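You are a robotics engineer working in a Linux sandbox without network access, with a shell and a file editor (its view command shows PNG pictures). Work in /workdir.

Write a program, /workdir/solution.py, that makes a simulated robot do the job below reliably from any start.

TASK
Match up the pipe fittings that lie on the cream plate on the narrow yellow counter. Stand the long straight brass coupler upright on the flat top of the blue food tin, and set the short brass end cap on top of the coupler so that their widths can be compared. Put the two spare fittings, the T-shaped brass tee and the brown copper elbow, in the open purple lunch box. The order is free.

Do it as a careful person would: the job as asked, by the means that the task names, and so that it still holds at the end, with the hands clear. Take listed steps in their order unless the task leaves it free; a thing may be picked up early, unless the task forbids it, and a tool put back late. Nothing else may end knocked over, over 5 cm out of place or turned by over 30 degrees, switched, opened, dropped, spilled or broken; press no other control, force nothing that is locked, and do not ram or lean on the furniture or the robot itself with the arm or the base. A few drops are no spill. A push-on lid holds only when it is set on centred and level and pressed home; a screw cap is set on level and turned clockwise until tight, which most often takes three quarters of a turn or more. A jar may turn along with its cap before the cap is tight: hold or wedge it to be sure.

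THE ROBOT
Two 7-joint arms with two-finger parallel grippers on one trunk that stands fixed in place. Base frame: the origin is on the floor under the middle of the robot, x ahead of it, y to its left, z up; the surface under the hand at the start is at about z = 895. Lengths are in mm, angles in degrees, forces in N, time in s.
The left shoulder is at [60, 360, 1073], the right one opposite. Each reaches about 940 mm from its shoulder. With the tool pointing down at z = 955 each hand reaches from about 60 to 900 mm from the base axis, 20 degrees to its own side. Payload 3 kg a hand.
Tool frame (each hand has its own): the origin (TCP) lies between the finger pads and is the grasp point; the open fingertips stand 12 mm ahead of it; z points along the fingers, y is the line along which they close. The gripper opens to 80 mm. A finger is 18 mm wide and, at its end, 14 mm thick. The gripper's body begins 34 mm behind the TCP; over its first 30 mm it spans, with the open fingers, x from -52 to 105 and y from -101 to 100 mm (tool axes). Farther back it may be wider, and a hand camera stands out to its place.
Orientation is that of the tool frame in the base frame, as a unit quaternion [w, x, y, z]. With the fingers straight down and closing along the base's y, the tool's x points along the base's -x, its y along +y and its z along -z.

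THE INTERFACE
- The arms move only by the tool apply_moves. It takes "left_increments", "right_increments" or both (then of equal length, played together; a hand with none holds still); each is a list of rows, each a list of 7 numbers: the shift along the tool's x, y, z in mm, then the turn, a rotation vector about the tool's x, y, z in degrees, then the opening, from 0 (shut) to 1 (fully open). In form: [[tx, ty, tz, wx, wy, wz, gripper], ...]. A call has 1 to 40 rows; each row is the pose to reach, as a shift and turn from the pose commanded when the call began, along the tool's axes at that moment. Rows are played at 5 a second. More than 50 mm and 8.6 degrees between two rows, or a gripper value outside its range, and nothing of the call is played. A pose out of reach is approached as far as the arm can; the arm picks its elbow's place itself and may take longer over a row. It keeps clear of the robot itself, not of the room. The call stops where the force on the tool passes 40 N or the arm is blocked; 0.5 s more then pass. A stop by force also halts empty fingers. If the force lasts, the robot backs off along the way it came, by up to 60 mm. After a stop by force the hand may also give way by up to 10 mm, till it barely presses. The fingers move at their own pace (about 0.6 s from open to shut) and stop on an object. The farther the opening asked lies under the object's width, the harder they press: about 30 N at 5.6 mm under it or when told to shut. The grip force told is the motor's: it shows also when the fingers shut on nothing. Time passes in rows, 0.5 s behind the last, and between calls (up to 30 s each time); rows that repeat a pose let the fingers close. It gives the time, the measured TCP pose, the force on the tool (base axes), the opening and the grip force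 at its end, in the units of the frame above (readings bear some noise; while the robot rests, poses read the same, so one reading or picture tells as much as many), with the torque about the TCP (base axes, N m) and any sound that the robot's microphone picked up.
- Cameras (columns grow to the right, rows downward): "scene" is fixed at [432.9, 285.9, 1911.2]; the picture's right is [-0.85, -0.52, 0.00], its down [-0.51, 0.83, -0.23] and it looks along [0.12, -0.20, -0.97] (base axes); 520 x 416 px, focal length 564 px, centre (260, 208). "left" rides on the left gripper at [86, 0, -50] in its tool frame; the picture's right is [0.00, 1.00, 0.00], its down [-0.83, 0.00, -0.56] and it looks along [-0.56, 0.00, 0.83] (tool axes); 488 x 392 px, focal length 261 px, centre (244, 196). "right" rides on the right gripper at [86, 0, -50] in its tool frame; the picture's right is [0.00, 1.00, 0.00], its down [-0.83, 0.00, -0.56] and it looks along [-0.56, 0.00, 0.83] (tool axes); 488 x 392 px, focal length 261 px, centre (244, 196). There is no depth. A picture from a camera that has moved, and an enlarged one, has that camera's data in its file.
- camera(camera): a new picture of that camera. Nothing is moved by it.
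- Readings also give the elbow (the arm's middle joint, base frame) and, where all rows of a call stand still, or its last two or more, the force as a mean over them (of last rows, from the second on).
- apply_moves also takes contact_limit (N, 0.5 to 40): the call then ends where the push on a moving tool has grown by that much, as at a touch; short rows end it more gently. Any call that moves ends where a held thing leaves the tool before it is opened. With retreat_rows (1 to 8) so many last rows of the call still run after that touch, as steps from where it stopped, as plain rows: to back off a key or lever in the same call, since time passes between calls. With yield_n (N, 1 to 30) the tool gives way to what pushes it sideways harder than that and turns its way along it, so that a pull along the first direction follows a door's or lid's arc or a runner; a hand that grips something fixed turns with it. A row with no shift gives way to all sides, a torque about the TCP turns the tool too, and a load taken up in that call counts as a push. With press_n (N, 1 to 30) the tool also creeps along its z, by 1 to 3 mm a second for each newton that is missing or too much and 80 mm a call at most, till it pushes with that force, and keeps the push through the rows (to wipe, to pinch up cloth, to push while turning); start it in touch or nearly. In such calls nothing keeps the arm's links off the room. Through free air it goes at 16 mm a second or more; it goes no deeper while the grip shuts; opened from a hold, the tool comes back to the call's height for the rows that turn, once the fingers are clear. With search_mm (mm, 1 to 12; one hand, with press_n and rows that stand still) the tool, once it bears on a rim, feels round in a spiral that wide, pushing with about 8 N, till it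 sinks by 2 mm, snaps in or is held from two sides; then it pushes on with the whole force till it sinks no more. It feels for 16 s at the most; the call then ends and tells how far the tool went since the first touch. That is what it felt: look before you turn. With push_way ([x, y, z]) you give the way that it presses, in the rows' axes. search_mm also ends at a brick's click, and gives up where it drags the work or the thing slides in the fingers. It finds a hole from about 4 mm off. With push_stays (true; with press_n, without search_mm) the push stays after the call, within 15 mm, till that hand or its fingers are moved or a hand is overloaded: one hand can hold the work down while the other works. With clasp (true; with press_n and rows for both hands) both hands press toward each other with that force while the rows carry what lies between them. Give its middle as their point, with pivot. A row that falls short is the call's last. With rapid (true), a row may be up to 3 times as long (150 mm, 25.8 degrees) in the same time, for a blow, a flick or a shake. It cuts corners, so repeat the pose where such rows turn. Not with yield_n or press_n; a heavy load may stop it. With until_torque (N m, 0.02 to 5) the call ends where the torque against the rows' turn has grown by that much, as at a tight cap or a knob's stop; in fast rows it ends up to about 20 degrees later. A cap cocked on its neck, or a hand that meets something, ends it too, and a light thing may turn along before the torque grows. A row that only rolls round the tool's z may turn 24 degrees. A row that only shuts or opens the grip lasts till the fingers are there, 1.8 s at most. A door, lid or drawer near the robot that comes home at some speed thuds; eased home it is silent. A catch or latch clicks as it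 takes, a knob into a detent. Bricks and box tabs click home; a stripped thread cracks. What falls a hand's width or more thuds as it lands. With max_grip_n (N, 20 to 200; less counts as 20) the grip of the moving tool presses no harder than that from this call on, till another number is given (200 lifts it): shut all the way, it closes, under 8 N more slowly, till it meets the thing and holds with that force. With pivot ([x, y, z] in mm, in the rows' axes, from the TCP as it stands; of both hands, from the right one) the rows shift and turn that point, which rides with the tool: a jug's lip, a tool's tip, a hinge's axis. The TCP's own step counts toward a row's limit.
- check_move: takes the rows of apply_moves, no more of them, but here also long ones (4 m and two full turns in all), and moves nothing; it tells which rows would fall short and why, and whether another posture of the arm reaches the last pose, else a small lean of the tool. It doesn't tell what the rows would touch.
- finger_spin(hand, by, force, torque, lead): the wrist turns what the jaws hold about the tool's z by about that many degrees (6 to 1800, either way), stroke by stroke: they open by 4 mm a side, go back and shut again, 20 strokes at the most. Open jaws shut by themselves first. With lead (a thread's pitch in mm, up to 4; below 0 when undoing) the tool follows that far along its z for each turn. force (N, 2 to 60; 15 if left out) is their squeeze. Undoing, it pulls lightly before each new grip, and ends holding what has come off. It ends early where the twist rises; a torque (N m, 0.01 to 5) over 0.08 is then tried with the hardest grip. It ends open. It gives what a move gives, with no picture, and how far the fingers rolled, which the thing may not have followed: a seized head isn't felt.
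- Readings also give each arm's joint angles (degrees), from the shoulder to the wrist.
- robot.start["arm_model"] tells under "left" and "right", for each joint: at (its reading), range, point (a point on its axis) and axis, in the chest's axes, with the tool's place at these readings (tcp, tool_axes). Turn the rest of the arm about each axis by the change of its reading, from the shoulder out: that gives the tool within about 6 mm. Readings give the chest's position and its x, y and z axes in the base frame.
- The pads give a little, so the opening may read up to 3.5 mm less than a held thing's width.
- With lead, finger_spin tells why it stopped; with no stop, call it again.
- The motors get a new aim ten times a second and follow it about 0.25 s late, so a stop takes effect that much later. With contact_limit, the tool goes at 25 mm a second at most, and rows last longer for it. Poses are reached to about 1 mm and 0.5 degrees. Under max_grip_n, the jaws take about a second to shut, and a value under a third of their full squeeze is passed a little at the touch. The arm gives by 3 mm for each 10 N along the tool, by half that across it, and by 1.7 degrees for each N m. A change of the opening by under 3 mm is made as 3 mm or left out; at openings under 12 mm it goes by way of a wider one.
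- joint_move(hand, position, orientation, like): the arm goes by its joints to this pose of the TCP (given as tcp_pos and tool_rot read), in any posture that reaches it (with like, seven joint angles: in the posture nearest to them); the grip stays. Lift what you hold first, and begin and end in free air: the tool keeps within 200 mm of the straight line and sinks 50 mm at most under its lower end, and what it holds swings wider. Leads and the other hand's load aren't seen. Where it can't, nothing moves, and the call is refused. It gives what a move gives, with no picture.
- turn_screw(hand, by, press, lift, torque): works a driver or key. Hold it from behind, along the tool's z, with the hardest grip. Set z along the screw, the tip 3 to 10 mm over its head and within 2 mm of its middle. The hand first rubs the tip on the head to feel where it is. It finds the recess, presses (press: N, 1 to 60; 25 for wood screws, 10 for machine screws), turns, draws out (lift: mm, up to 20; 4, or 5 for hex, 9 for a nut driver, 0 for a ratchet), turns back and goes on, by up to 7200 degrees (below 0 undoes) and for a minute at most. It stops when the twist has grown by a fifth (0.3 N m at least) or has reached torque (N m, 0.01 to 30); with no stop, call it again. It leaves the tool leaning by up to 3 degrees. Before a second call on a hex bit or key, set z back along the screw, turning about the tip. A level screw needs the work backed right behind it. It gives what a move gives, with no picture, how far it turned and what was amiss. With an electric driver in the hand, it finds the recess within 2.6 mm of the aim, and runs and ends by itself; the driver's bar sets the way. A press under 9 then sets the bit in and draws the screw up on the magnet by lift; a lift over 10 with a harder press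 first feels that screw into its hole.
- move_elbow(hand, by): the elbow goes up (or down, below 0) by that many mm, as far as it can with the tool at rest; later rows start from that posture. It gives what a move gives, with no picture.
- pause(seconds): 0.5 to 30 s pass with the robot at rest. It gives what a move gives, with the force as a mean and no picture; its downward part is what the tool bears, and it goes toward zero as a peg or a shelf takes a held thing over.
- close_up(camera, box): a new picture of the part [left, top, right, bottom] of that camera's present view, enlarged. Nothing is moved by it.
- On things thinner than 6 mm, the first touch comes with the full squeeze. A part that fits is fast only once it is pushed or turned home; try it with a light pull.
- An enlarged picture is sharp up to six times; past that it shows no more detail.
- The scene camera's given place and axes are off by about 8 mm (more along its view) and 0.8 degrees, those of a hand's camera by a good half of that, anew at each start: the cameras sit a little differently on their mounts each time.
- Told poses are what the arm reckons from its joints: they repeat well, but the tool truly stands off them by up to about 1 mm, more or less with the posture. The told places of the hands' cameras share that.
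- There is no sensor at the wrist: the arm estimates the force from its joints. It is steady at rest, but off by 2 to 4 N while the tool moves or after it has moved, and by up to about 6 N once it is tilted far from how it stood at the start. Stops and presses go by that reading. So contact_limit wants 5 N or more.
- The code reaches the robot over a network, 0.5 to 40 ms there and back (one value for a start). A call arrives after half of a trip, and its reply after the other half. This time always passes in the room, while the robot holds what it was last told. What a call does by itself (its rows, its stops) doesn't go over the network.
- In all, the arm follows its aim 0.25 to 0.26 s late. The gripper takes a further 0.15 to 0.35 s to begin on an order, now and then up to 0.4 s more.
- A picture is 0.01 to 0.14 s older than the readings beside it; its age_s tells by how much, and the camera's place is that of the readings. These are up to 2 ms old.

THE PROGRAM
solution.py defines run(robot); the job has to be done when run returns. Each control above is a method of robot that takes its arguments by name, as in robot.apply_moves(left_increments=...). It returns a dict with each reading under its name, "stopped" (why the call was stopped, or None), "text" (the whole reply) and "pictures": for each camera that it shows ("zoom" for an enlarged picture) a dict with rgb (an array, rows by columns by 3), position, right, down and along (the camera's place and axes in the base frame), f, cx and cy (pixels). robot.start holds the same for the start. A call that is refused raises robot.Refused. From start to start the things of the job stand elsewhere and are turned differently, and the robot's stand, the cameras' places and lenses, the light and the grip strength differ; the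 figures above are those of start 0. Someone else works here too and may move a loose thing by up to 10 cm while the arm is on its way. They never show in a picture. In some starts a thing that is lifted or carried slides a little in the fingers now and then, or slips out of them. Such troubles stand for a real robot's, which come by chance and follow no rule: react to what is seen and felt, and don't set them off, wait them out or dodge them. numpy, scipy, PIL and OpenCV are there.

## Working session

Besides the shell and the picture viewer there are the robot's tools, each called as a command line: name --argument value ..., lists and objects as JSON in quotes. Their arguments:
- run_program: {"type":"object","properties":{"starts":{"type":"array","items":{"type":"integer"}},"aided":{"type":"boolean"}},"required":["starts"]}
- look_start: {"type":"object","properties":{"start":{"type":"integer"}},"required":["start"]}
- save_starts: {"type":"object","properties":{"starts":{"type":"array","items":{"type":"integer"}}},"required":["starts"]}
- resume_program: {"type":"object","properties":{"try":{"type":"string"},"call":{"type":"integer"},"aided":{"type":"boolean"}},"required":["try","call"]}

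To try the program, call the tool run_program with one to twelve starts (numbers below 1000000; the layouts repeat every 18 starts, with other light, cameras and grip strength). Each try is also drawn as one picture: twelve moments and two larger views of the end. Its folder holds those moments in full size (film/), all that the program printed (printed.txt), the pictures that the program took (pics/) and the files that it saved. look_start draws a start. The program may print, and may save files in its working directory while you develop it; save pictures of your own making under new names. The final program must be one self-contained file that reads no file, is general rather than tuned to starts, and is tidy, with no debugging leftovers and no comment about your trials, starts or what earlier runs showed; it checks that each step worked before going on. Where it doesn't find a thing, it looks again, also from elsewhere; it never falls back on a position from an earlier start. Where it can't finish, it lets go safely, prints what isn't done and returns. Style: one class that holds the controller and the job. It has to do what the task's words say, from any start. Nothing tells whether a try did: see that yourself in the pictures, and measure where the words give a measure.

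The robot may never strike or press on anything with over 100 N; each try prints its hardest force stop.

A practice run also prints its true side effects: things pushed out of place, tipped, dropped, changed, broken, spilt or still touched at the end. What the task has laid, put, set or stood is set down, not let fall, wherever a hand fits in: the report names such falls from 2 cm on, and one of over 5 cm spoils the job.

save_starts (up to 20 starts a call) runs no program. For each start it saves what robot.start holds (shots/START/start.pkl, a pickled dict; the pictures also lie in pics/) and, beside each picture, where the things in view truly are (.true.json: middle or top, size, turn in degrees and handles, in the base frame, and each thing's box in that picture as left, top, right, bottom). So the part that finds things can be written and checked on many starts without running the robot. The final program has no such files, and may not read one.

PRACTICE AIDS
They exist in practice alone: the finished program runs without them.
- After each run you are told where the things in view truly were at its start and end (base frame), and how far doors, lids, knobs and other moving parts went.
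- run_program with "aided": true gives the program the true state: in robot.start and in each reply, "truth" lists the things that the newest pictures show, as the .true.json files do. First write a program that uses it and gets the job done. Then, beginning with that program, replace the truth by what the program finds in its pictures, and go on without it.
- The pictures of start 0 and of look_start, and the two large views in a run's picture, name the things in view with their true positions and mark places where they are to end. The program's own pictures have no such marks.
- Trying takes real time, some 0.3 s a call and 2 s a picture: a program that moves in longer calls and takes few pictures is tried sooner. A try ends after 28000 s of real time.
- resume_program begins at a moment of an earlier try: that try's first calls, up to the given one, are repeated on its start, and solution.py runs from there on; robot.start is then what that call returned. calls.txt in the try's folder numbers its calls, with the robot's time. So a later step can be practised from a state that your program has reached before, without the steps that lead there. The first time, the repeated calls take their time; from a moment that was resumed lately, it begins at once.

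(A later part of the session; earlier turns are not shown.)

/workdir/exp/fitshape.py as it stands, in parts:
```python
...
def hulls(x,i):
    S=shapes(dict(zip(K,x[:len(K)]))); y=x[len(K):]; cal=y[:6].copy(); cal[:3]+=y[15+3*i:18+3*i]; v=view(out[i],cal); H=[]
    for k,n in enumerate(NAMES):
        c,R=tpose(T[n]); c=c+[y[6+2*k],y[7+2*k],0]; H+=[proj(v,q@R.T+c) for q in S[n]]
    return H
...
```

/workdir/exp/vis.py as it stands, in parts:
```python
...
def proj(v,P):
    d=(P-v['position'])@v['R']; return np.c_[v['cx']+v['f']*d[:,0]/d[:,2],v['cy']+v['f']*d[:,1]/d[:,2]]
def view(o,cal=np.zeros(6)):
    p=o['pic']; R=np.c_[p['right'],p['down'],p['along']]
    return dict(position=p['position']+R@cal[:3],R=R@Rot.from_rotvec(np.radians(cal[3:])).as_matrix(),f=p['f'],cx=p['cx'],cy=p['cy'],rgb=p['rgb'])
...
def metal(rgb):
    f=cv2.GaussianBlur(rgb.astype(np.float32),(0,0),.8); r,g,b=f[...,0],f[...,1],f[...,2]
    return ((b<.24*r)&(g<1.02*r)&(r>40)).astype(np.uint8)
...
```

```bash
cd /workdir/exp && cat > col2.py <<'E'
from vis import *
cals=pickle.load(open('cals.pkl','rb'))
ims=[]
for s,tag,k in ((6,'left',0),(7,'left',1),(11,'left',1),(14,'left',1),(9,'over',0),(10,'over',1),(12,'over',2),(13,'low',3),(15,'left',3),(16,'overfull',3),(8,'survey',0),(17,'survey',1)):
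    out=pickle.load(open(f'../runs/006_start{s}/out.pkl','rb')); o=[o for o in out if o['tag']==tag][k]; rgb=o['pic']['rgb']
    f=cv2.GaussianBlur(rgb.astype(np.float32),(0,0),.8); r,g,b=f[...,0]+1,f[...,1],f[...,2]
    m=np.zeros(rgb.shape,np.uint8)
    met=(b<.24*r)&(g<.83*r)&(r>30)
    red=(b<.7*r)&(g<.4*r)&(r>20)&~met
    m[met&(g>=.59*r)]=(0,255,255); m[met&(g<.59*r)]=(0,128,255); m[met&(g<.38*r)]=(0,0,255); m[red]=(128,0,200)
    m[(b>1.2*g)&(b>1.5*r)&(b>30)]=(255,128,0); m[(b>1.8*g)&(r>1.35*g)&(b>.9*r)&(b>12)]=(160,0,80)
    ims.append(np.hstack([cv2.resize(rgb[...,::-1],(325,261)),cv2.resize(m,(325,261),interpolation=cv2.INTER_NEAREST)]))
cv2.imwrite('../pics/z.png',np.vstack([np.hstack(ims[k:k+3]) for k in range(0,12,3)]))
E
python3 col2.py
```

```text
(no output)
```

View /workdir/pics/z.png

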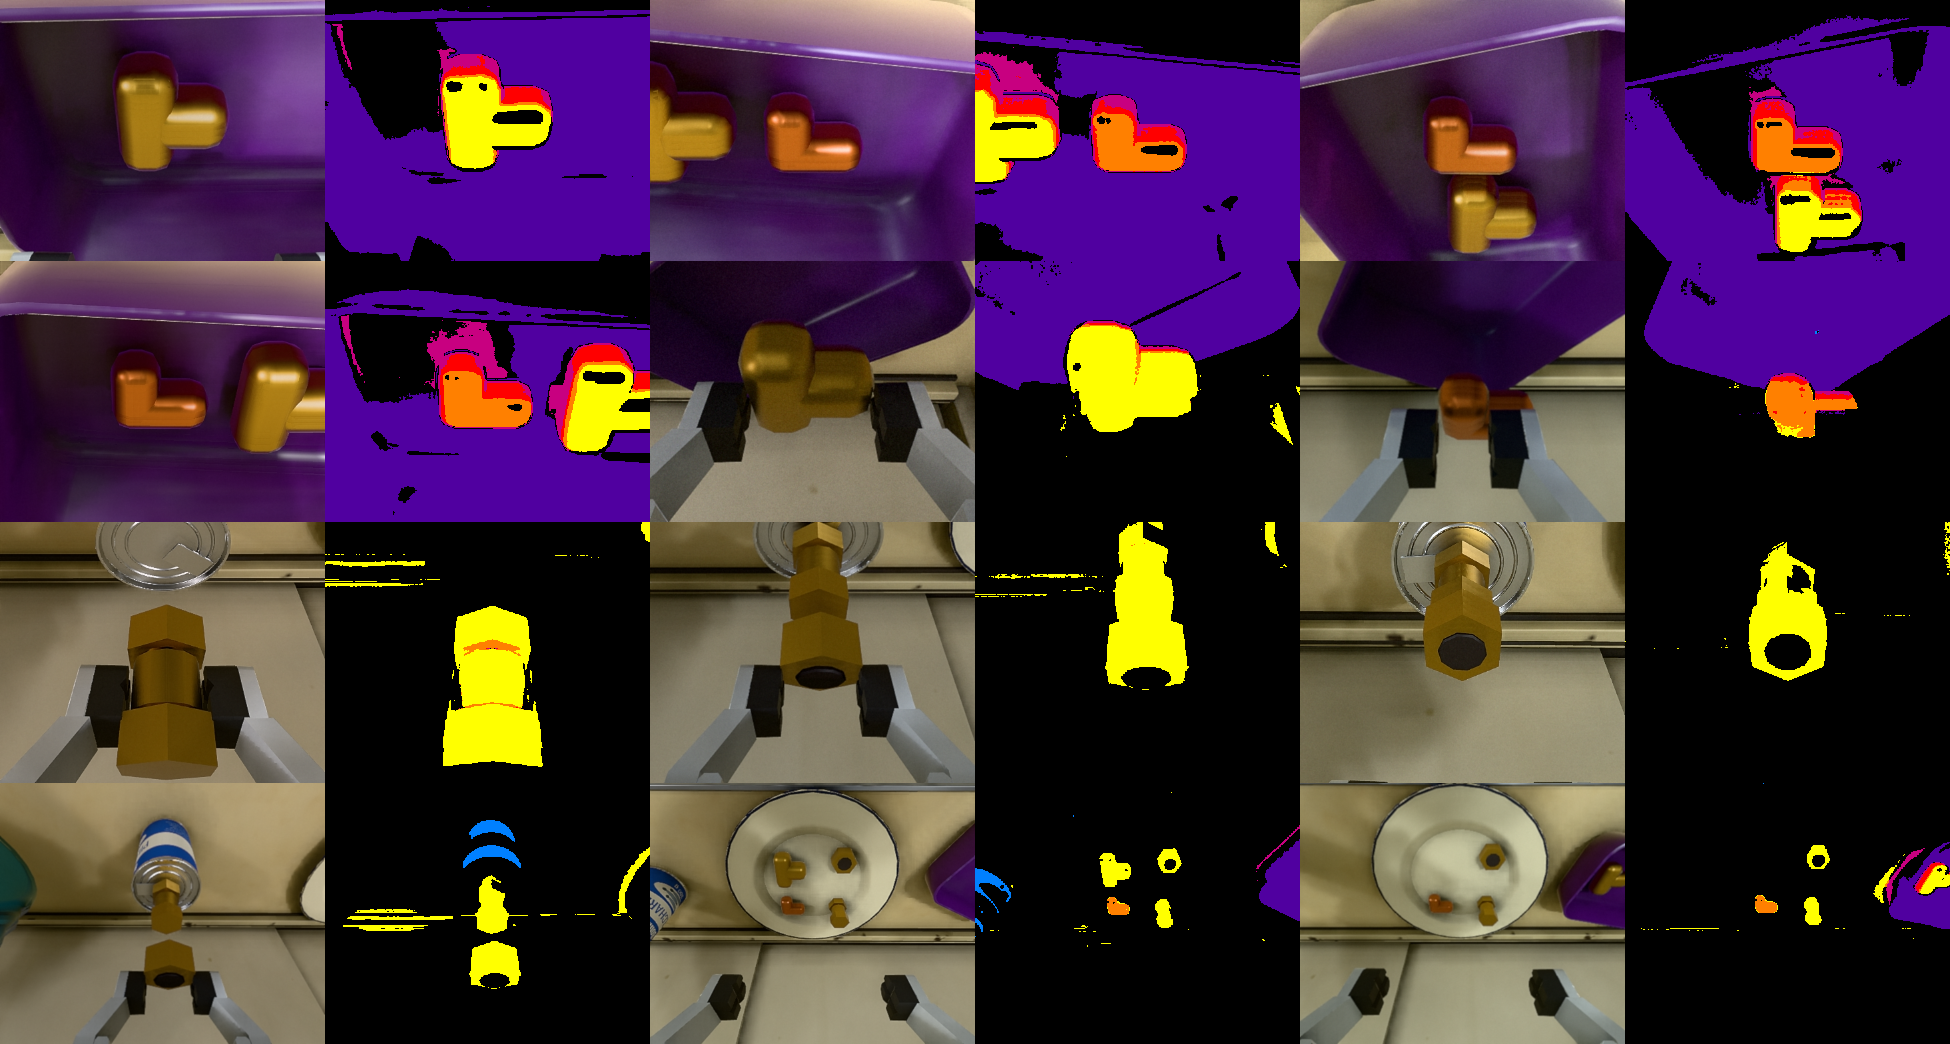

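```bash
cd /workdir/exp && cat > fitpad2.py <<'E'
from vis import *
cals=pickle.load(open('cals.pkl','rb')); D=[]
def pad(rgb,c):
    Z=3; x0,y0=int(c[0])-55,int(c[1])-62
    crop=rgb[max(y0,0):y0+124,x0:x0+110]
    f=cv2.GaussianBlur(cv2.resize(crop,None,fx=Z,fy=Z,interpolation=cv2.INTER_LINEAR).astype(np.float32),(0,0),1.5).max(2)
    lo,hi=np.percentile(f,[6,55]); m=(f<lo+.42*(hi-lo)).astype(np.uint8)
    m=cv2.morphologyEx(cv2.morphologyEx(m,cv2.MORPH_CLOSE,np.ones((5,5))),cv2.MORPH_OPEN,cv2.getStructuringElement(cv2.MORPH_ELLIPSE,(21,21)))
    n,l,st,cc=cv2.connectedComponentsWithStats(m); k=1+st[1:,4].argmax(); return (cc[k]+.5)/Z+[x0,y0],st[k,4]/Z/Z
for s in range(6,18):
    out=pickle.load(open(f'../runs/006_start{s}/out.pkl','rb'))
    for o in out:
        if o['tag']=='survey':
            for sg in (-1,1):
                p,R=o['pose']; c,a=pad(o['pic']['rgb'],proj(view(o),(p+R@[0,sg*46,2])[None])[0]); D.append((o,sg,c,cals[s,o['cam']],a))
A=np.array([d[4] for d in D]); print(A.min(),np.median(A),A.max())
def res(x):
    r=[]
    for o,sg,c,cal,st in D:
        v=view(o,cal); p,R=o['pose']; r+=list((proj(v,(p+R@[x[0],sg*(o['op']/2+x[1]),x[2]])[None])[0]-c)*100/v['f'])
    return np.array(r)
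print(least_squares(res,[0,4,3.]).x.round(2))
x=least_squares(lambda x:res([0,*x]),[4,3.]).x; x=[0,*x]; print(np.round(x,2)); r=res(x).reshape(-1,4); print(r.std(0).round(2),r.mean(0).round(2))
E=[]
for a,b in zip(D[::2],D[1::2]):
    def f(t):
        r=[]
        for o,sg,c,cal,st in (a,b):
            v=view(o,np.r_[t[:3],0,0,t[3]]); p,R=o['pose']; r+=list(proj(v,(p+R@[x[0],sg*(o['op']/2+x[1]),x[2]])[None])[0]-c)
        return r
    t=least_squares(f,np.zeros(4)).x; p,R=a[0]['pose']; v0=view(a[0],a[3]); v1=view(a[0],np.r_[t[:3],0,0,t[3]]); e=[]
    for q in ([0,0,10],[0,0,60],[-20,0,160]):
        Q=p+R@q; d=v0['R'].T@(Q-v0['position']); e+=list(R.T@(v1['position']+v1['R']@d-Q))
    E.append(e+[t[3]-a[3][5],t[3],a[4]*((101-t[2])/261)**2,b[4]*((101-t[2])/261)**2])
np.set_printoptions(suppress=True,linewidth=150)
E=np.array(E); print(E.mean(0).round(2),E.std(0).round(2),E.min(0).round(2),E.max(0).round(2),sep='\n')
E
python3 fitpad2.py
```

```text
2145.4444444444443 2851.4444444444443 3905.3333333333335
[-6.59  8.67  6.17]
[0.   5.19 2.21]
[0.72 0.91 0.78 1.02] [-0.35 -0.03 -0.37 -0.06]
[ -0.01  -0.32   0.05  -0.04  -0.35   0.06  -0.1   -0.42   0.05   0.    -0.05 415.76 416.25]
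[ 0.61  0.45  1.02  0.65  0.44  1.02  0.8   0.53  1.02  0.19  0.31 20.08 15.84]
[ -1.11  -1.48  -1.65  -1.33  -1.54  -1.65  -1.94  -1.65  -1.62  -0.34  -0.57 378.39 380.73]
[  1.73   0.66   1.92   1.59   0.68   1.92   1.33   1.16   1.99   0.35   1.01 449.59 453.05]
```

Create /workdir/job.py:
```python
"""Stand the coupler on the tin, set the cap on the coupler, and put the tee and the elbow in the lunch box.

Lengths are in mm and angles in degrees. A hand's pose is (x, y, z, yaw, tilt) in the base frame: the fingers
always close along a level line, at yaw 0 along the base's y, and a tilt above 0 then points them forward.
Things are found by fitting their shapes to the hand cameras' pictures, and moves are planned on a height map.
"""
import itertools
from types import SimpleNamespace as Record

import cv2
import numpy as np
from scipy.optimize import least_squares, minimize
from scipy.spatial.transform import Rotation

X, Y, Z = np.eye(3)


# ---------------------------------------------------------------------------------------------- geometry

def turn(axis, angle):
    return Rotation.from_rotvec(axis * angle, degrees=True).as_matrix()


def align(source, target):
    """The shortest turn that takes one direction to another."""
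    return Rotation.align_vectors([target], [source])[0].as_matrix()


def tool_axes(pose):
    return turn(Z, pose[3]) @ turn(Y, 180 - pose[4])


def raised(pose, height):
    return pose + [0, 0, height, 0, 0]


def prism(sides, radius, low, high):
    angles = np.radians(30 + np.arange(sides) * 360 / sides)
    return np.array([[radius * np.cos(a), radius * np.sin(a), z] for z in (low, high) for a in angles])


def rounded_bar(low, high, radius):
    """The corner points of a box with rounded edges."""
    points = []
    for signs in itertools.product((-1, 1), repeat=3):
        corner = np.where(np.array(signs) > 0, high, low) - radius * np.array(signs)
        for way in list(itertools.product((0, 1), repeat=3))[1:]:
            points.append(corner + radius * np.multiply(way, signs) / np.linalg.norm(way))
    return np.array(points)


def rounded_rectangle(half, radius, z):
    angles = np.radians(np.arange(7.5, 360, 15))
    ways = np.c_[np.cos(angles), np.sin(angles)]
    return np.c_[np.sign(ways) * (half - radius) + radius * ways, np.full(len(ways), z)]


def lattice(low, high, spacing):
    """Points spread over the faces of a box."""
    ticks = [np.linspace(a, b, int(np.ceil((b - a) / spacing)) + 1) for a, b in zip(low, high)]
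    points = np.array(list(itertools.product(*ticks)))
    return points[(np.isclose(points, low) | np.isclose(points, high)).any(1)]


def project(view, points):
    local = (points - view.origin) @ view.axes
    return np.clip(view.centre + view.focal * local[..., :2] / np.maximum(local[..., 2:], 10), -5000, 5000)


def cast(view, pixel, z):
    """The point at height z that this pixel shows."""
    ray = view.axes @ np.append((pixel - view.centre) / view.focal, 1)
    return view.origin + ray * (z - view.origin[2]) / min(ray[2], -0.05)


def sample(view, image, points):
    """The image's values at a grid of points in the room; 0 outside the picture."""
    pixels = (project(view, points) - 0.5).astype(np.float32)
    return cv2.remap(image, pixels[..., 0], pixels[..., 1], cv2.INTER_LINEAR)


def fill(hulls, shape):
    """A mask of the union of convex hulls."""
    mask = np.zeros(shape[:2], np.uint8)
    for points in hulls:
        corners = cv2.convexHull(points.astype(np.float32)) - 0.5
        cv2.fillConvexPoly(mask, np.round(corners * 16).astype(np.int32), 1, shift=4)
    return mask > 0


def morph(mask, operation, radius):
    size = 2 * max(1, round(radius)) + 1
    return cv2.morphologyEx(mask.astype(np.uint8), operation, np.ones((size, size), np.uint8)) > 0


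def blobs(mask, least):
    """The outlines of a mask's patches of at least so many pixels, largest first."""
    outlines = cv2.findContours(mask.astype(np.uint8), cv2.RETR_EXTERNAL, cv2.CHAIN_APPROX_NONE)[0]
    return sorted((o[:, 0] for o in outlines if cv2.contourArea(o) >= least), key=cv2.contourArea, reverse=True)


def centroid(mask):
    return np.argwhere(mask).mean(0)[::-1] + 0.5


def signed_distance(hulls, points):
    """How far points lie outside the union of convex hulls in the plane."""
    nearest = np.full(len(points), np.inf)
    for hull in hulls:
        corners = hull[cv2.convexHull(hull.astype(np.float32), returnPoints=False)[:, 0]]
        normals = (np.roll(corners, -1, 0) - corners)[:, ::-1] * [1, -1]
        normals /= np.linalg.norm(normals, axis=1, keepdims=True) + 1e-12
        nearest = np.minimum(nearest, (points @ normals.T - (corners * normals).sum(1)).max(1))
    return nearest


def soften(errors):
    """Residuals under which a gross error weighs little more than a middling one."""
    return np.sign(errors) * np.sqrt(np.log1p(errors ** 2))


def descend(cost, start, step):
    simplex = start + np.vstack([np.zeros(len(start)), step * np.eye(len(start))])
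    return minimize(cost, start, method="Nelder-Mead", options=dict(initial_simplex=simplex, xatol=0.2, fatol=np.inf))


# ---------------------------------------------------------------------------------------------- the things

COUNTER_TOP, COUNTER_DEPTH = 895.0, 220.0     # the depth runs from the front edge to the dark line at the back
RAIL_TOP, DOOR_GAP = 907.0, 30.0              # the doors' rail and the doors stand behind that line
PLATE_RADIUS, PLATE_RIM = 114.5, 918.5
PLATE_PROFILE = ([68, 74, 80, 86, 100, 112], [900, 907.5, 911, 912.7, 916, 919])
TIN_RADIUS, TIN_TOP = 33.0, 995.0
TIN_BANDS = ((902, 938, True), (938, 968.5, False), (968.5, 990, True), (990, 995, False))    # from, to, blue
BOX_HALF, BOX_RIM = np.array([57.5, 87.5]), 943.0
BOX_FLOOR_HALF, BOX_FLOOR = np.array([45.0, 75.0]), 899.0


def grip(point, axis, width, cost=0.0, slack=9.0):
    """A way to hold a fitting, in its own frame; the fingers may take it up to `slack` higher."""
    return Record(point=np.array(point, float), axis=axis, width=width, cost=cost, slack=slack)


FLATS = [turn(Z, angle) @ X for angle in (0, 60, 120)]
CORNERS = [turn(Z, angle) @ X for angle in (30, 90, 150)]

# parts: convex parts; faces: the directions that can be up at rest; rests: one of each kind of them;
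# mark: a dark disc on the +z end; base: what the fitting is to end on or in.
FITTINGS = {
    "coupler": dict(
        parts=[prism(6, 13.86, -21, -9), prism(12, 10.4, -9, 9), prism(6, 13.86, 9, 21)],
        faces=[Z, *FLATS], rests=[Z, X], mark=None, copper=False, base="tin",
        grips=[grip([0, 0, z], axis, 24) for z in (-5, 5) for axis in FLATS]
        + [grip([0, 0, z], axis, 27.7, 10, 4) for z in (-13, 13) for axis in CORNERS]),
    "cap": dict(
        parts=[prism(6, 16.05, -8.2, 8.2)],
        faces=[Z, *FLATS], rests=[Z, X], mark=prism(10, 10, 8.2, 9.8), copper=False, base="coupler",
        grips=[grip([0, 0, 0], axis, 27.8) for axis in FLATS] + [grip([0, 0, 0], Z, 17.5, 3)]
        + [grip([0, 0, z], axis, 32, 10, 4) for z in (-4, 4) for axis in CORNERS]),
    "tee": dict(
        parts=[rounded_bar([-23.7, -20.2, -11], [23.7, 1, 11], 7.2), rounded_bar([-10.6, -10, -11], [10.6, 20, 11], 7.2)],
        faces=[X, Y, Z], rests=[Z, Y], mark=None, copper=False, base="box",
        grips=[grip([0, 0, 0], Y, 40.3), grip([0, -9.6, 0], X, 47.4), grip([0, 14, 0], X, 21.2, 7),
               grip([0, -4, 0], Z, 22)]),
    "elbow": dict(
        parts=[rounded_bar([-15.2, -18.4, -9], [15.4, -0.8, 9], 6.4), rounded_bar([-1.5, -18.4, -9], [15.4, 17.9, 9], 6.4)],
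        faces=[X, Y, Z], rests=[Z, -Z, Y, -X], mark=None, copper=True, base="box",
        grips=[grip([7, 0, 0], Y, 36.3), grip([0, -9.6, 0], X, 30.6), grip([-14, -9.6, 0], Y, 17.6, 5),
               grip([7, 12, 0], X, 16.9, 4), grip([3, -4, 0], Z, 18)]),
}

# ---------------------------------------------------------------------------------------------- the robot

SIDES = {"left": 1, "right": -1}
SHOULDER = np.array([60.0, 360.0, 1073.0])
WRIST_LENGTH, WRIST_OFFSET = 207.0, 88.0
EASY_REACH, FULL_REACH = 685.0, 712.0         # from the shoulder to the wrist's centre
YAW_RANGE = {"left": (-145, 175), "right": (-80, 240)}
GRASP_TILTS = (-45, -35, -25, -12, 0, 6, 12, 18, 27)
FULL_OPENING, FINGER_PLAY = 80.0, 11.0

# Points on the hand in the tool frame; a finger's are counted from its inner face.
PAD = lattice([-9, 0, -6], [9, 14, 11.5], 4.7)
SHANK = np.vstack([lattice([-10, 0, -16], [10, 20, -15], 7), lattice([-10.5, 0, -34], [10.5, 26, -26], 9)])
BODY = np.vstack([
    lattice([-22, -101, -100], [22, 101, -34], 15),
    lattice([-55, -17, -82], [-28, 17, -45], 15),
    lattice([22, -15, -100], [80, 15, -70], 15),
    lattice([-13, -13, -13], [13, 13, 13], 13) @ turn(Y, -34).T + [89, 0, -65],
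    lattice([-45, -92, -160], [45, 92, -115], 31),
    *[prism(16, 55, z, z - 25) for z in range(-105, -300, -50)]])
PAD_CENTRE, PAD_AREA = np.array([0.0, 5.2, 2.2]), 416.0     # of a pad's dark patch as its hand's camera sees it

MAP_X, MAP_Y = np.arange(450.5, 950, dtype=np.float32), np.arange(-649.5, 650, dtype=np.float32)
MOST_TRIES = 8


class FittingsJob:
    def __init__(self, robot):
        self.robot = robot
        self.reading = robot.start
        self.load = None                    # the fitting in a hand, with its place in the tool frame
        self.handlings = 0                  # counts grasps and releases, to tell fresh sightings from old ones
        self.back = np.inf                  # x of the dark line at the back of the counter
        self.ends = {1: np.inf, -1: np.inf}     # how far the free counter runs to the left and to the right
        self.opening = dict.fromkeys(SIDES, FULL_OPENING)
        self.cameras = {hand: self.read_camera(hand) for hand in SIDES}
        self.pieces = [Record(name=name, pos=None, rot=None, seen=-1, tries=0, shifted=False, **model)
                       for name, model in FITTINGS.items()]
        self.plate, self.tin, self.box = (Record(name=name, pos=None, yaw=0.0) for name in ("plate", "tin", "box"))
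        self.things = {thing.name: thing for thing in (*self.pieces, self.plate, self.tin, self.box)}

    # ------------------------------------------------------------------------------------------ the job

    def run(self):
        self.attempt("survey", self.survey)
        while (piece := self.next_piece()) is not None:
            self.attempt(piece.name, self.deal_with, piece)
        for hand in SIDES:
            self.attempt("parking", self.park, hand)
        undone = [piece for piece in self.pieces if not self.is_done(piece)]
        for piece in undone:
            print(f"Not done: the {piece.name} is not {'in' if piece.base == 'box' else 'on'} the {piece.base}.")
        if not undone:
            print("Done: the coupler stands on the tin with the cap on it; the tee and the elbow are in the box.")

    def attempt(self, what, step, *args):
        """Run a step; if it fails, say why and leave the hands empty."""
        try:
            step(*args)
        except (RuntimeError, self.robot.Refused) as trouble:
            print(f"{what}: {trouble}")
            if self.load:
                self.let_go()

    def next_piece(self):
        """The first fitting that is not in its place, else one that has not been seen since the last release."""
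        pieces = [piece for piece in self.pieces if piece.tries < MOST_TRIES]
        coupler_stands = self.is_done(self.things["coupler"])
        due = [piece for piece in pieces if not self.is_done(piece) and (coupler_stands or piece.base != "coupler")]
        unchecked = [piece for piece in pieces if self.is_done(piece) and piece.seen < self.handlings]
        return next(iter(due + unchecked), None)

    def is_done(self, piece):
        base = self.things[piece.base]
        if piece.pos is None or base.pos is None or (self.load and self.load.piece is piece):
            return False
        if base is self.box:
            return self.box_margin(*piece.pos[:2]) > 10 and piece.pos[2] < BOX_RIM
        if base is self.tin:
            level, tolerance = TIN_TOP, 18
        elif self.is_done(base):
            level, tolerance = self.extent(base)[1], 5
        else:
            return False
        return (abs(piece.rot[2, 2]) > 0.95 and abs(self.extent(piece)[0] - level) < 8
                and np.linalg.norm((piece.pos - base.pos)[:2]) < tolerance)

    def survey(self):
        for hand in SIDES:
            self.park(hand)
        for hand in SIDES:
            for inward in (0, 60, 120):
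                self.move(hand, self.parking(hand) - [0, SIDES[hand] * inward, 0, 0, 0])
                if self.calibrate(hand):
                    break
            view = self.look(hand)
            self.find_holders(view)
            self.find_counter(view, SIDES[hand])
        self.locate(self.plate)

    def deal_with(self, piece):
        """Bring a fitting to its place, or first to where it can be taken well, and look at the outcome."""
        piece.tries += 1
        base = self.things[piece.base]
        try:
            if base.pos is None:
                self.locate(base)
            hand = "left" if base.pos[1] > (0 if self.plate.pos is None else self.plate.pos[1]) else "right"
            if piece.pos is None or piece.seen < self.handlings:
                self.locate(piece, hand)
        except RuntimeError:
            piece.tries += MOST_TRIES // 2
            raise
        if self.is_done(piece):
            return
        hand, stopover = self.choose_way(hand, piece)
        self.pick(hand, piece, stopover)
        self.put(stopover)
        piece.shifted = stopover is not None
        self.locate(piece, hand)

    def pick(self, hand, piece, stopover):
        self.use(hand)
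        plan = None
        for _ in range(5):
            plan = self.plan_grasp(hand, piece, stopover or self.goal(piece), former=plan)
            if plan is None:
                raise RuntimeError("no way to take it")
            hover = raised(plan.pose, 35)
            if self.is_at(hand, hover):
                break
            self.travel(hand, hover, opening=plan.opening)
            if piece not in self.observe(hand, [piece.pos], 40, holders=False):
                piece.seen = -1
                raise RuntimeError("it is no longer where it was")
        else:
            raise RuntimeError("the hand does not come over it")

        self.opening[hand] = plan.opening
        self.move(hand, hover)
        for _ in range(2):
            if self.move(hand, plan.pose, step=5, contact_limit=8):
                break
        self.handlings += 1
        expected = piece.pos
        reached = self.pose(hand)[2] - plan.pose[2] < 3
        if not (reached and piece in self.observe(hand, [expected], 40, holders=False)
                and np.linalg.norm(piece.pos - expected) < 5):
            self.withdraw(hand)
            raise RuntimeError("the fingers did not come round it")

        for _ in range(3):
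            self.set_opening(hand, 0)
            if self.reading[hand + "_grasp_force"] > 10:
                break
        origin, axes = self.frame(hand)
        self.load = Record(hand=hand, piece=piece, pos=(piece.pos - origin) @ axes, rot=axes.T @ piece.rot)
        holds = self.possible_holds()
        if not holds:
            self.release()
            raise RuntimeError("the fingers did not close on it squarely")
        self.load.pos, self.load.rot = holds[0]
        if stopover is None:
            self.carry(hand, raised(self.pose(hand), 20), step=15)
            self.observe(hand, [piece.pos], 40, holders=False)
            if self.bite() < 5:
                raise RuntimeError("it hangs too low in the fingers to be carried")

    def put(self, stopover=None):
        """Set the load down at its goal or at a stopover, and let go only once it is felt to bear there."""
        hand, piece = self.load.hand, self.load.piece
        base = self.things[piece.base]
        if stopover is None:
            self.locate(base, hand)
        plan, last_touch = None, np.inf
        for _ in range(10):
            goal = stopover or self.goal(piece)
            options = self.release_options(hand, self.load, goal, self.relief(without=piece), former=plan)
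            plan = next((option for option in options[:8] if self.in_reach(hand, option.pose)), None)
            if plan is None:
                raise RuntimeError("no way to set it down")
            height = self.pose(hand)[2] - plan.pose[2]
            if self.is_at(hand, raised(plan.pose, np.clip(height, -3, goal.hover + 3))):
                self.carry(hand, raised(plan.pose, max(height, 0)))
                touched = self.lower(hand, plan.pose)
                height = self.pose(hand)[2] - plan.pose[2]
                if touched and (height < 3 or (height < 12 and abs(self.pose(hand)[2] - last_touch) < 1.5)):
                    self.release()
                    return
                last_touch = self.pose(hand)[2]
                if not touched or height > 12:
                    self.carry(hand, raised(plan.pose, goal.hover + 10), step=15)
            else:
                self.travel(hand, raised(plan.pose, goal.hover), gap=min(goal.hover, 25))
            seen = self.observe(hand, [piece.pos, plan.place], 35, holders=stopover is None)
            if stopover is None and base not in seen and abs(plan.pose[4]) < 35:
                self.locate(base, hand)
        raise RuntimeError("it does not come to rest where it should")

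    def lower(self, hand, pose):
        """Go down to a little under the pose; tell whether the load touched."""
        if self.pose(hand)[2] > pose[2] + 20 and not self.move(hand, raised(pose, 14), step=5, contact_limit=7):
            return True
        return not self.move(hand, raised(pose, -8), step=2, contact_limit=6)

    def release(self):
        hand = self.load.hand
        self.load = None
        self.handlings += 1
        wanted = min(self.reading[hand + "_opening"] + FINGER_PLAY, FULL_OPENING)
        for _ in range(3):
            self.set_opening(hand, wanted)
            if self.reading[hand + "_opening"] > wanted - 3:
                break
        self.withdraw(hand)

    def let_go(self):
        """Set the load down on a free spot near by, or failing that right under the hand."""
        hand, piece = self.load.hand, self.load.piece
        for place in self.free_places(piece)[:2]:
            try:
                if self.load:
                    self.put(self.stopover(place, self.settled(piece, piece.rot)))
            except (RuntimeError, self.robot.Refused) as trouble:
                print(f"{piece.name}: {trouble}")
        if self.load:
            try:
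                self.lower(hand, raised(self.pose(hand), COUNTER_TOP - self.extent(piece)[0]))
                self.release()
            except (RuntimeError, self.robot.Refused) as trouble:
                print(f"{piece.name}: {trouble}")

    # ------------------------------------------------------------------------------------------ planning

    def goal(self, piece):
        """Where a fitting may be set down: places with their costs, and the ways of it that may point up."""
        base = self.things[piece.base]
        if base is self.box:
            along = np.arange(-48, 49, 8)
            places = np.append(base.pos[:2], BOX_FLOOR) + np.outer(along, turn(Z, base.yaw) @ Y)
            costs = 0.04 * abs(abs(along) - 28) + 0.004 * (places[:, 1] - places[:, 1].min())
            return Record(places=places, costs=costs, ups=[(self.settled(piece, piece.rot)[2], 0)], rot=None, hover=80)
        if base is not self.tin and not self.is_done(base):
            raise RuntimeError(f"the {base.name} does not stand on the tin")
        level = TIN_TOP if base is self.tin else self.extent(base)[1]
        return Record(places=np.append(base.pos[:2], level)[None], costs=np.zeros(1),
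                      ups=[(Z, 0), (-Z, 0 if piece.mark is None else 3)], rot=None, hover=14)

    @staticmethod
    def stopover(place, rot):
        return Record(places=place[None], costs=np.zeros(1), ups=[(rot[2], 0)], rot=rot, hover=6)

    def choose_way(self, hand, piece):
        """The hand to use, and a stopover if the fitting can be taken much better after being moved there."""
        self.use(hand)
        goal = self.goal(piece)
        direct = self.plan_grasp(hand, piece, goal)
        if direct and piece.shifted:
            return hand, None
        limit = direct.cost - 3 if direct else np.inf
        ways = []
        for place in self.free_places(piece):
            for angle in (0,) if direct else (0, 30, -30, 60, -60, 90, -90):
                rot = turn(Z, angle) @ self.settled(piece, piece.rot)
                moved = Record(**{**vars(piece), "pos": place + self.rest_height(piece, rot) * Z, "rot": rot})
                onward = self.plan_grasp(hand, moved, goal, limit=limit)
                if onward:
                    cost = onward.cost + 0.02 * (np.linalg.norm(moved.pos - piece.pos) + abs(angle))
                    ways.append((cost, self.stopover(place, rot)))
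        ways = [stopover for cost, stopover in sorted(ways, key=lambda way: way[0]) if not direct or cost < limit + 1]
        for mover in (hand,) if direct else (hand, self.other(hand)):
            for stopover in ways:
                self.use(mover)
                if self.plan_grasp(mover, piece, stopover):
                    return mover, stopover
        if direct is None:
            piece.tries += MOST_TRIES // 2
            piece.seen = -1
            raise RuntimeError("it lies where the hands cannot take it")
        return hand, None

    def free_places(self, piece):
        """A few places on the plate's floor or the counter with much room round them, the nearer first."""
        height = self.relief(without=piece).near
        x, y = np.meshgrid(MAP_X, MAP_Y, indexing="ij")
        level = (height < COUNTER_TOP + 0.5) | (abs(height - PLATE_PROFILE[1][0]) < 0.5)
        level &= (x > self.back - COUNTER_DEPTH) & (x < self.back) & (y < self.ends[1]) & (-y < self.ends[-1])
        room = cv2.distanceTransform(level.astype(np.uint8), cv2.DIST_L2, 5)
        size = np.linalg.norm(np.vstack(piece.parts), axis=1).max()
        merit = np.where(room > size, np.minimum(room, 60) - 0.25 * np.hypot(x - piece.pos[0], y - piece.pos[1]), -np.inf)
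        places = []
        while len(places) < 5 and np.isfinite(merit.max()):
            cell = np.unravel_index(merit.argmax(), merit.shape)
            places.append(np.array([x[cell], y[cell], height[cell]], float))
            merit[np.hypot(x - x[cell], y - y[cell]) < 14 * len(places)] = -np.inf
        return places

    def plan_grasp(self, hand, piece, goal, limit=np.inf, former=None):
        """The cheapest grasp after which the fitting can also be set down at the goal, or None."""
        around = self.relief(without=piece)
        grasps = self.grasp_options(hand, piece, self.relief(without=piece, adding=piece), former)
        for _ in range(12):
            best, best_cost = None, limit
            for grasp in grasps:
                if grasp.cost >= best_cost:
                    break
                if grasp.releases is None:
                    grasp.releases = self.release_options(hand, grasp, goal, around)
                if grasp.releases and grasp.cost + grasp.releases[0].cost < best_cost:
                    best, best_cost = grasp, grasp.cost + grasp.releases[0].cost
            if best is None:
                return None
            if not self.in_reach(hand, best.pose):
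                grasps = [grasp for grasp in grasps if not np.allclose(grasp.pose[3:], best.pose[3:])]
            elif not self.in_reach(hand, best.pose, best.releases[0].pose):
                best.releases.pop(0)
            else:
                return Record(pose=best.pose, opening=best.width + FINGER_PLAY, cost=best_cost)
        return None

    def grasp_options(self, hand, piece, relief, former):
        """Poses at which the open fingers stand round a fitting, the deepest and easiest first."""
        options = []
        for way in piece.grips:
            point, axis = piece.rot @ way.point, piece.rot @ way.axis
            if abs(axis[2]) > 0.4 or point[2] < -4.5:
                continue
            bearing = np.degrees(np.arctan2(-axis[0], axis[1]))
            for yaw, tilt in itertools.product(self.yaws(hand, bearing, 180), GRASP_TILTS):
                pose = np.array([0, 0, 0, yaw, tilt], float)
                axes = tool_axes(pose)
                pose[:3] = piece.pos + point - 5 * axes[:, 2]
                least = max(0, -self.headroom(relief, pose[:3], axes, way.width + FINGER_PLAY))
                for rise in np.arange(least, way.slack, 1.5):
                    grasp = raised(pose, rise)
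                    cost = rise + way.cost + 15 * abs(axis[2]) + self.strain(hand, grasp, former)
                    if np.isfinite(cost):
                        options.append(Record(pose=grasp, cost=cost, width=way.width, piece=piece, releases=None,
                                              pos=(piece.pos - grasp[:3]) @ axes, rot=axes.T @ piece.rot))
        return sorted(options, key=lambda option: option.cost)

    def release_options(self, hand, hold, goal, relief, former=None):
        """Poses at which a held fitting rests level on the goal with the hand clear of all else, the easiest first."""
        width = self.reading[hand + "_opening"] if hold is self.load else hold.width
        shape = np.vstack(hold.piece.parts) @ hold.rot.T
        options = []
        for up, up_cost in goal.ups:
            up = hold.rot @ up
            tilt = np.degrees(np.arctan2(-up[0], -up[2]))
            if abs(up[1]) > 0.4 or not -80 <= tilt <= 75:
                continue
            yaws = self.yaws(hand, 0, 15)
            if goal.rot is not None:
                needed = goal.rot @ (tool_axes([0, 0, 0, 0, tilt]) @ hold.rot).T
                yaws = self.yaws(hand, np.degrees(np.arctan2(needed[1, 0], needed[0, 0])), 360)
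            for yaw in yaws:
                axes = tool_axes([0, 0, 0, yaw, tilt])
                points = shape @ axes.T
                centres = goal.places - points[:, 2].min() * Z
                origins = centres - axes @ hold.pos
                clear = self.headroom(relief, origins[:, None], axes, width + FINGER_PLAY) > (-3 if hold is self.load else -0.5)
                if len(goal.places) > 1:
                    clear &= self.gap(relief.wide, centres[:, None] + points) > -2
                found = []
                for k in np.flatnonzero(clear):
                    pose = np.r_[origins[k], yaw, tilt]
                    cost = up_cost + goal.costs[k] + self.strain(hand, pose, former)
                    if np.isfinite(cost):
                        found.append(Record(pose=pose, place=goal.places[k], cost=cost))
                options += sorted(found, key=lambda option: option.cost)[:1]
        return sorted(options, key=lambda option: option.cost)

    @staticmethod
    def yaws(hand, yaw, period):
        """The yaws in the hand's range that differ from this one by whole periods."""
        low, high = YAW_RANGE[hand]
        return np.arange(low + (yaw - low) % period, high, period)

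    def strain(self, hand, pose, former=None):
        """How awkward a pose is; endless if it is out of reach or too near the doors."""
        reach = self.reach(hand, pose)
        body = pose[:3] + BODY @ tool_axes(pose).T
        door_gap = self.back + DOOR_GAP - body[:, 0].max()
        if reach > FULL_REACH or door_gap < 8:
            return np.inf
        beyond = max(0, body[:, 1].max() - self.ends[1], -body[:, 1].min() - self.ends[-1])
        change = 0 if former is None else min(np.linalg.norm(pose - former.pose), 15)
        return (0.015 * abs(pose[3]) + 0.03 * abs(pose[4] - 6) + 0.1 * max(0, reach - EASY_REACH)
                + 0.1 * max(0, 25 - door_gap) + 0.3 * beyond + 0.15 * change)

    @staticmethod
    def reach(hand, pose):
        along = tool_axes(pose)[:, 2]
        arm = pose[:3] - WRIST_LENGTH * along - SHOULDER * [1, SIDES[hand], 1]
        return np.hypot(arm @ along, np.linalg.norm(np.cross(arm, along)) - WRIST_OFFSET)

    def in_reach(self, hand, *poses):
        """Ask the robot whether the arm gets to these poses one after the other."""
        path = self.subdivide([self.pose(hand), *poses], 200, 40)
        path = [pose if any(np.allclose(pose, end) for end in poses) else self.within_bounds(hand, pose) for pose in path]
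        reply = self.robot.check_move(**{hand + "_increments": self.rows(hand, path)})
        return "fall short" not in reply["text"]

    # ------------------------------------------------------------------------------------------ the height map

    def ground(self, x, y):
        """The height of the counter, the rail, the plate and the box."""
        height = np.where(x + 0 * y > self.back + 6, RAIL_TOP, COUNTER_TOP)
        if self.plate.pos is not None:
            radius = np.hypot(x - self.plate.pos[0], y - self.plate.pos[1])
            height = np.where(radius < PLATE_RADIUS + 2, np.interp(radius, *PLATE_PROFILE), height)
        if self.box.pos is not None:
            margin = self.box_margin(x, y)
            wall = np.interp(margin, [3, (BOX_HALF - BOX_FLOOR_HALF)[0]], [BOX_RIM, BOX_FLOOR])
            height = np.where(margin > -2, wall, height)
        return height

    def box_margin(self, x, y):
        """How far a point lies inside the box's rim."""
        cos, sin = np.cos(np.radians(self.box.yaw)), np.sin(np.radians(self.box.yaw))
        x, y = x - self.box.pos[0], y - self.box.pos[1]
        across, along = abs(cos * x + sin * y) - BOX_HALF[0] + 20, abs(cos * y - sin * x) - BOX_HALF[1] + 20
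        return 20 - np.hypot(np.maximum(across, 0), np.maximum(along, 0)) - np.minimum(np.maximum(across, along), 0)

    def relief(self, without=None, adding=None):
        """Height maps of all that stands on the counter, widened a little for the fingers and more for the rest."""
        height = self.ground(MAP_X[:, None], MAP_Y[None]).astype(np.float32)
        pieces = [piece for piece in self.pieces if piece.pos is not None and piece is not without
                  and not (without and piece.name == without.name)]
        solids = [part for piece in pieces + ([adding] if adding else []) for part in self.solids(piece)]
        if self.tin.pos is not None:
            solids.append(prism(24, TIN_RADIUS, COUNTER_TOP, TIN_TOP) + self.tin.pos * [1, 1, 0])
        for points in solids:
            under = fill([points[:, 1::-1] - [MAP_Y[0] - 0.5, MAP_X[0] - 0.5]], height.shape)
            height[under] = np.maximum(height[under], points[:, 2].max())
        return Record(near=cv2.dilate(height, np.ones((3, 3))), wide=cv2.dilate(height, np.ones((15, 15))))

    @staticmethod
    def gap(height, points):
        """How far the lowest of the points is above a height map."""
        i = np.clip(np.round(points[..., 0] - MAP_X[0]).astype(int), 0, len(MAP_X) - 1)
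        j = np.clip(np.round(points[..., 1] - MAP_Y[0]).astype(int), 0, len(MAP_Y) - 1)
        return (points[..., 2] - height[i, j]).min(-1)

    def headroom(self, relief, origin, axes, opening):
        """How far the hand could sink from here and keep its safety margins."""
        fingers = np.vstack(self.fingers(opening))
        return np.minimum(self.gap(relief.near, origin + fingers @ axes.T) - 2,
                          self.gap(relief.wide, origin + BODY @ axes.T) - 4)

    @staticmethod
    def fingers(opening):
        return [(part + opening / 2 * Y) * [1, side, 1] for side in (-1, 1) for part in (PAD, SHANK)]

    @staticmethod
    def solids(piece):
        return [piece.pos + part @ piece.rot.T for part in piece.parts]

    def extent(self, piece):
        """The heights of a fitting's foot and top."""
        heights = np.vstack(self.solids(piece))[:, 2]
        return heights.min(), heights.max()

    @staticmethod
    def settled(piece, rot):
        """The nearest orientation in which a fitting rests on one of its faces."""
        up = max((sign * rot @ face for face in piece.faces for sign in (1, -1)), key=lambda way: way[2])
        return align(up, Z) @ rot

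    @staticmethod
    def rest_height(piece, rot):
        return -(np.vstack(piece.parts) @ rot[2]).min()

    def resting(self, piece, pos, rot):
        """The nearest pose in which a fitting rests on something."""
        rot = self.settled(piece, rot)
        levels = [float(self.ground(*pos[:2]))]
        if self.tin.pos is not None and np.linalg.norm((pos - self.tin.pos)[:2]) < TIN_RADIUS:
            levels.append(TIN_TOP)
        coupler = self.things["coupler"]
        if piece is not coupler and coupler.pos is not None and np.linalg.norm((pos - coupler.pos)[:2]) < 15:
            levels.append(self.extent(coupler)[1])
        heights = np.array(levels) + self.rest_height(piece, rot)
        return np.append(pos[:2], heights[abs(heights - pos[2]).argmin()]), rot

    # ------------------------------------------------------------------------------------------ moving

    @staticmethod
    def other(hand):
        return "left" if hand == "right" else "right"

    def frame(self, hand):
        w, *xyz = self.reading[hand + "_tool_rot"]
        return np.array(self.reading[hand + "_tcp_pos"]), Rotation.from_quat([*xyz, w]).as_matrix()

    def pose(self, hand):
        origin, axes = self.frame(hand)
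        lowest = np.mean(YAW_RANGE[hand]) - 180
        yaw = lowest + (np.degrees(np.arctan2(-axes[0, 1], axes[1, 1])) - lowest) % 360
        return np.r_[origin, yaw, np.degrees(np.arctan2(-axes[2, 0], -axes[2, 2]))]

    def is_at(self, hand, pose):
        offset = self.pose(hand) - pose
        return np.linalg.norm(offset[:2]) < 4 and abs(offset[2]) < 5 and abs(offset[3:]).max() < 7

    @staticmethod
    def subdivide(poses, step, angle):
        path = []
        for start, end in zip(poses, poses[1:]):
            count = max(1, np.linalg.norm((end - start)[:3]) / step, np.linalg.norm((end - start)[3:]) / angle)
            path += list(np.linspace(start, end, int(np.ceil(count)) + 1)[1:])
        return path

    def rows(self, hand, path):
        origin, axes = self.frame(hand)
        return [np.r_[(pose[:3] - origin) @ axes, Rotation.from_matrix(axes.T @ tool_axes(pose)).as_rotvec(degrees=True),
                      self.opening[hand] / FULL_OPENING].tolist() for pose in path]

    def play(self, hand, rows, **options):
        """Play rows, keep the load's pose up to date and notice if it is lost; tell whether all rows ran."""
        self.reading = self.robot.apply_moves(**{hand + "_increments": rows}, **options)
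        if self.load:
            self.follow_load()
            if self.reading[self.load.hand + "_opening"] < 10 or "left the" in (self.reading["stopped"] or ""):
                self.load = None
                self.handlings += 1
                self.set_opening(hand, FULL_OPENING / 2)
                self.robot.pause(seconds=1.5)
                raise RuntimeError("it slipped out of the fingers")
        return not self.reading["stopped"]

    def follow_load(self):
        origin, axes = self.frame(self.load.hand)
        self.load.piece.pos, self.load.piece.rot = origin + axes @ self.load.pos, axes @ self.load.rot

    def set_opening(self, hand, opening):
        self.opening[hand] = opening
        self.play(hand, [[0, 0, 0, 0, 0, 0, opening / FULL_OPENING]])

    def move(self, hand, *poses, step=40, **options):
        """Go through the poses in straight lines; tell whether nothing stopped the hand."""
        path = self.subdivide([self.pose(hand), *poses], step, 7)
        return all(self.play(hand, self.rows(hand, path[first:first + 24]), **options)
                   for first in range(0, len(path), 24))

    def carry(self, hand, *poses, step=35):
        """A move on which nothing should be met."""
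        if not self.move(hand, *poses, step=step):
            self.handlings += 1
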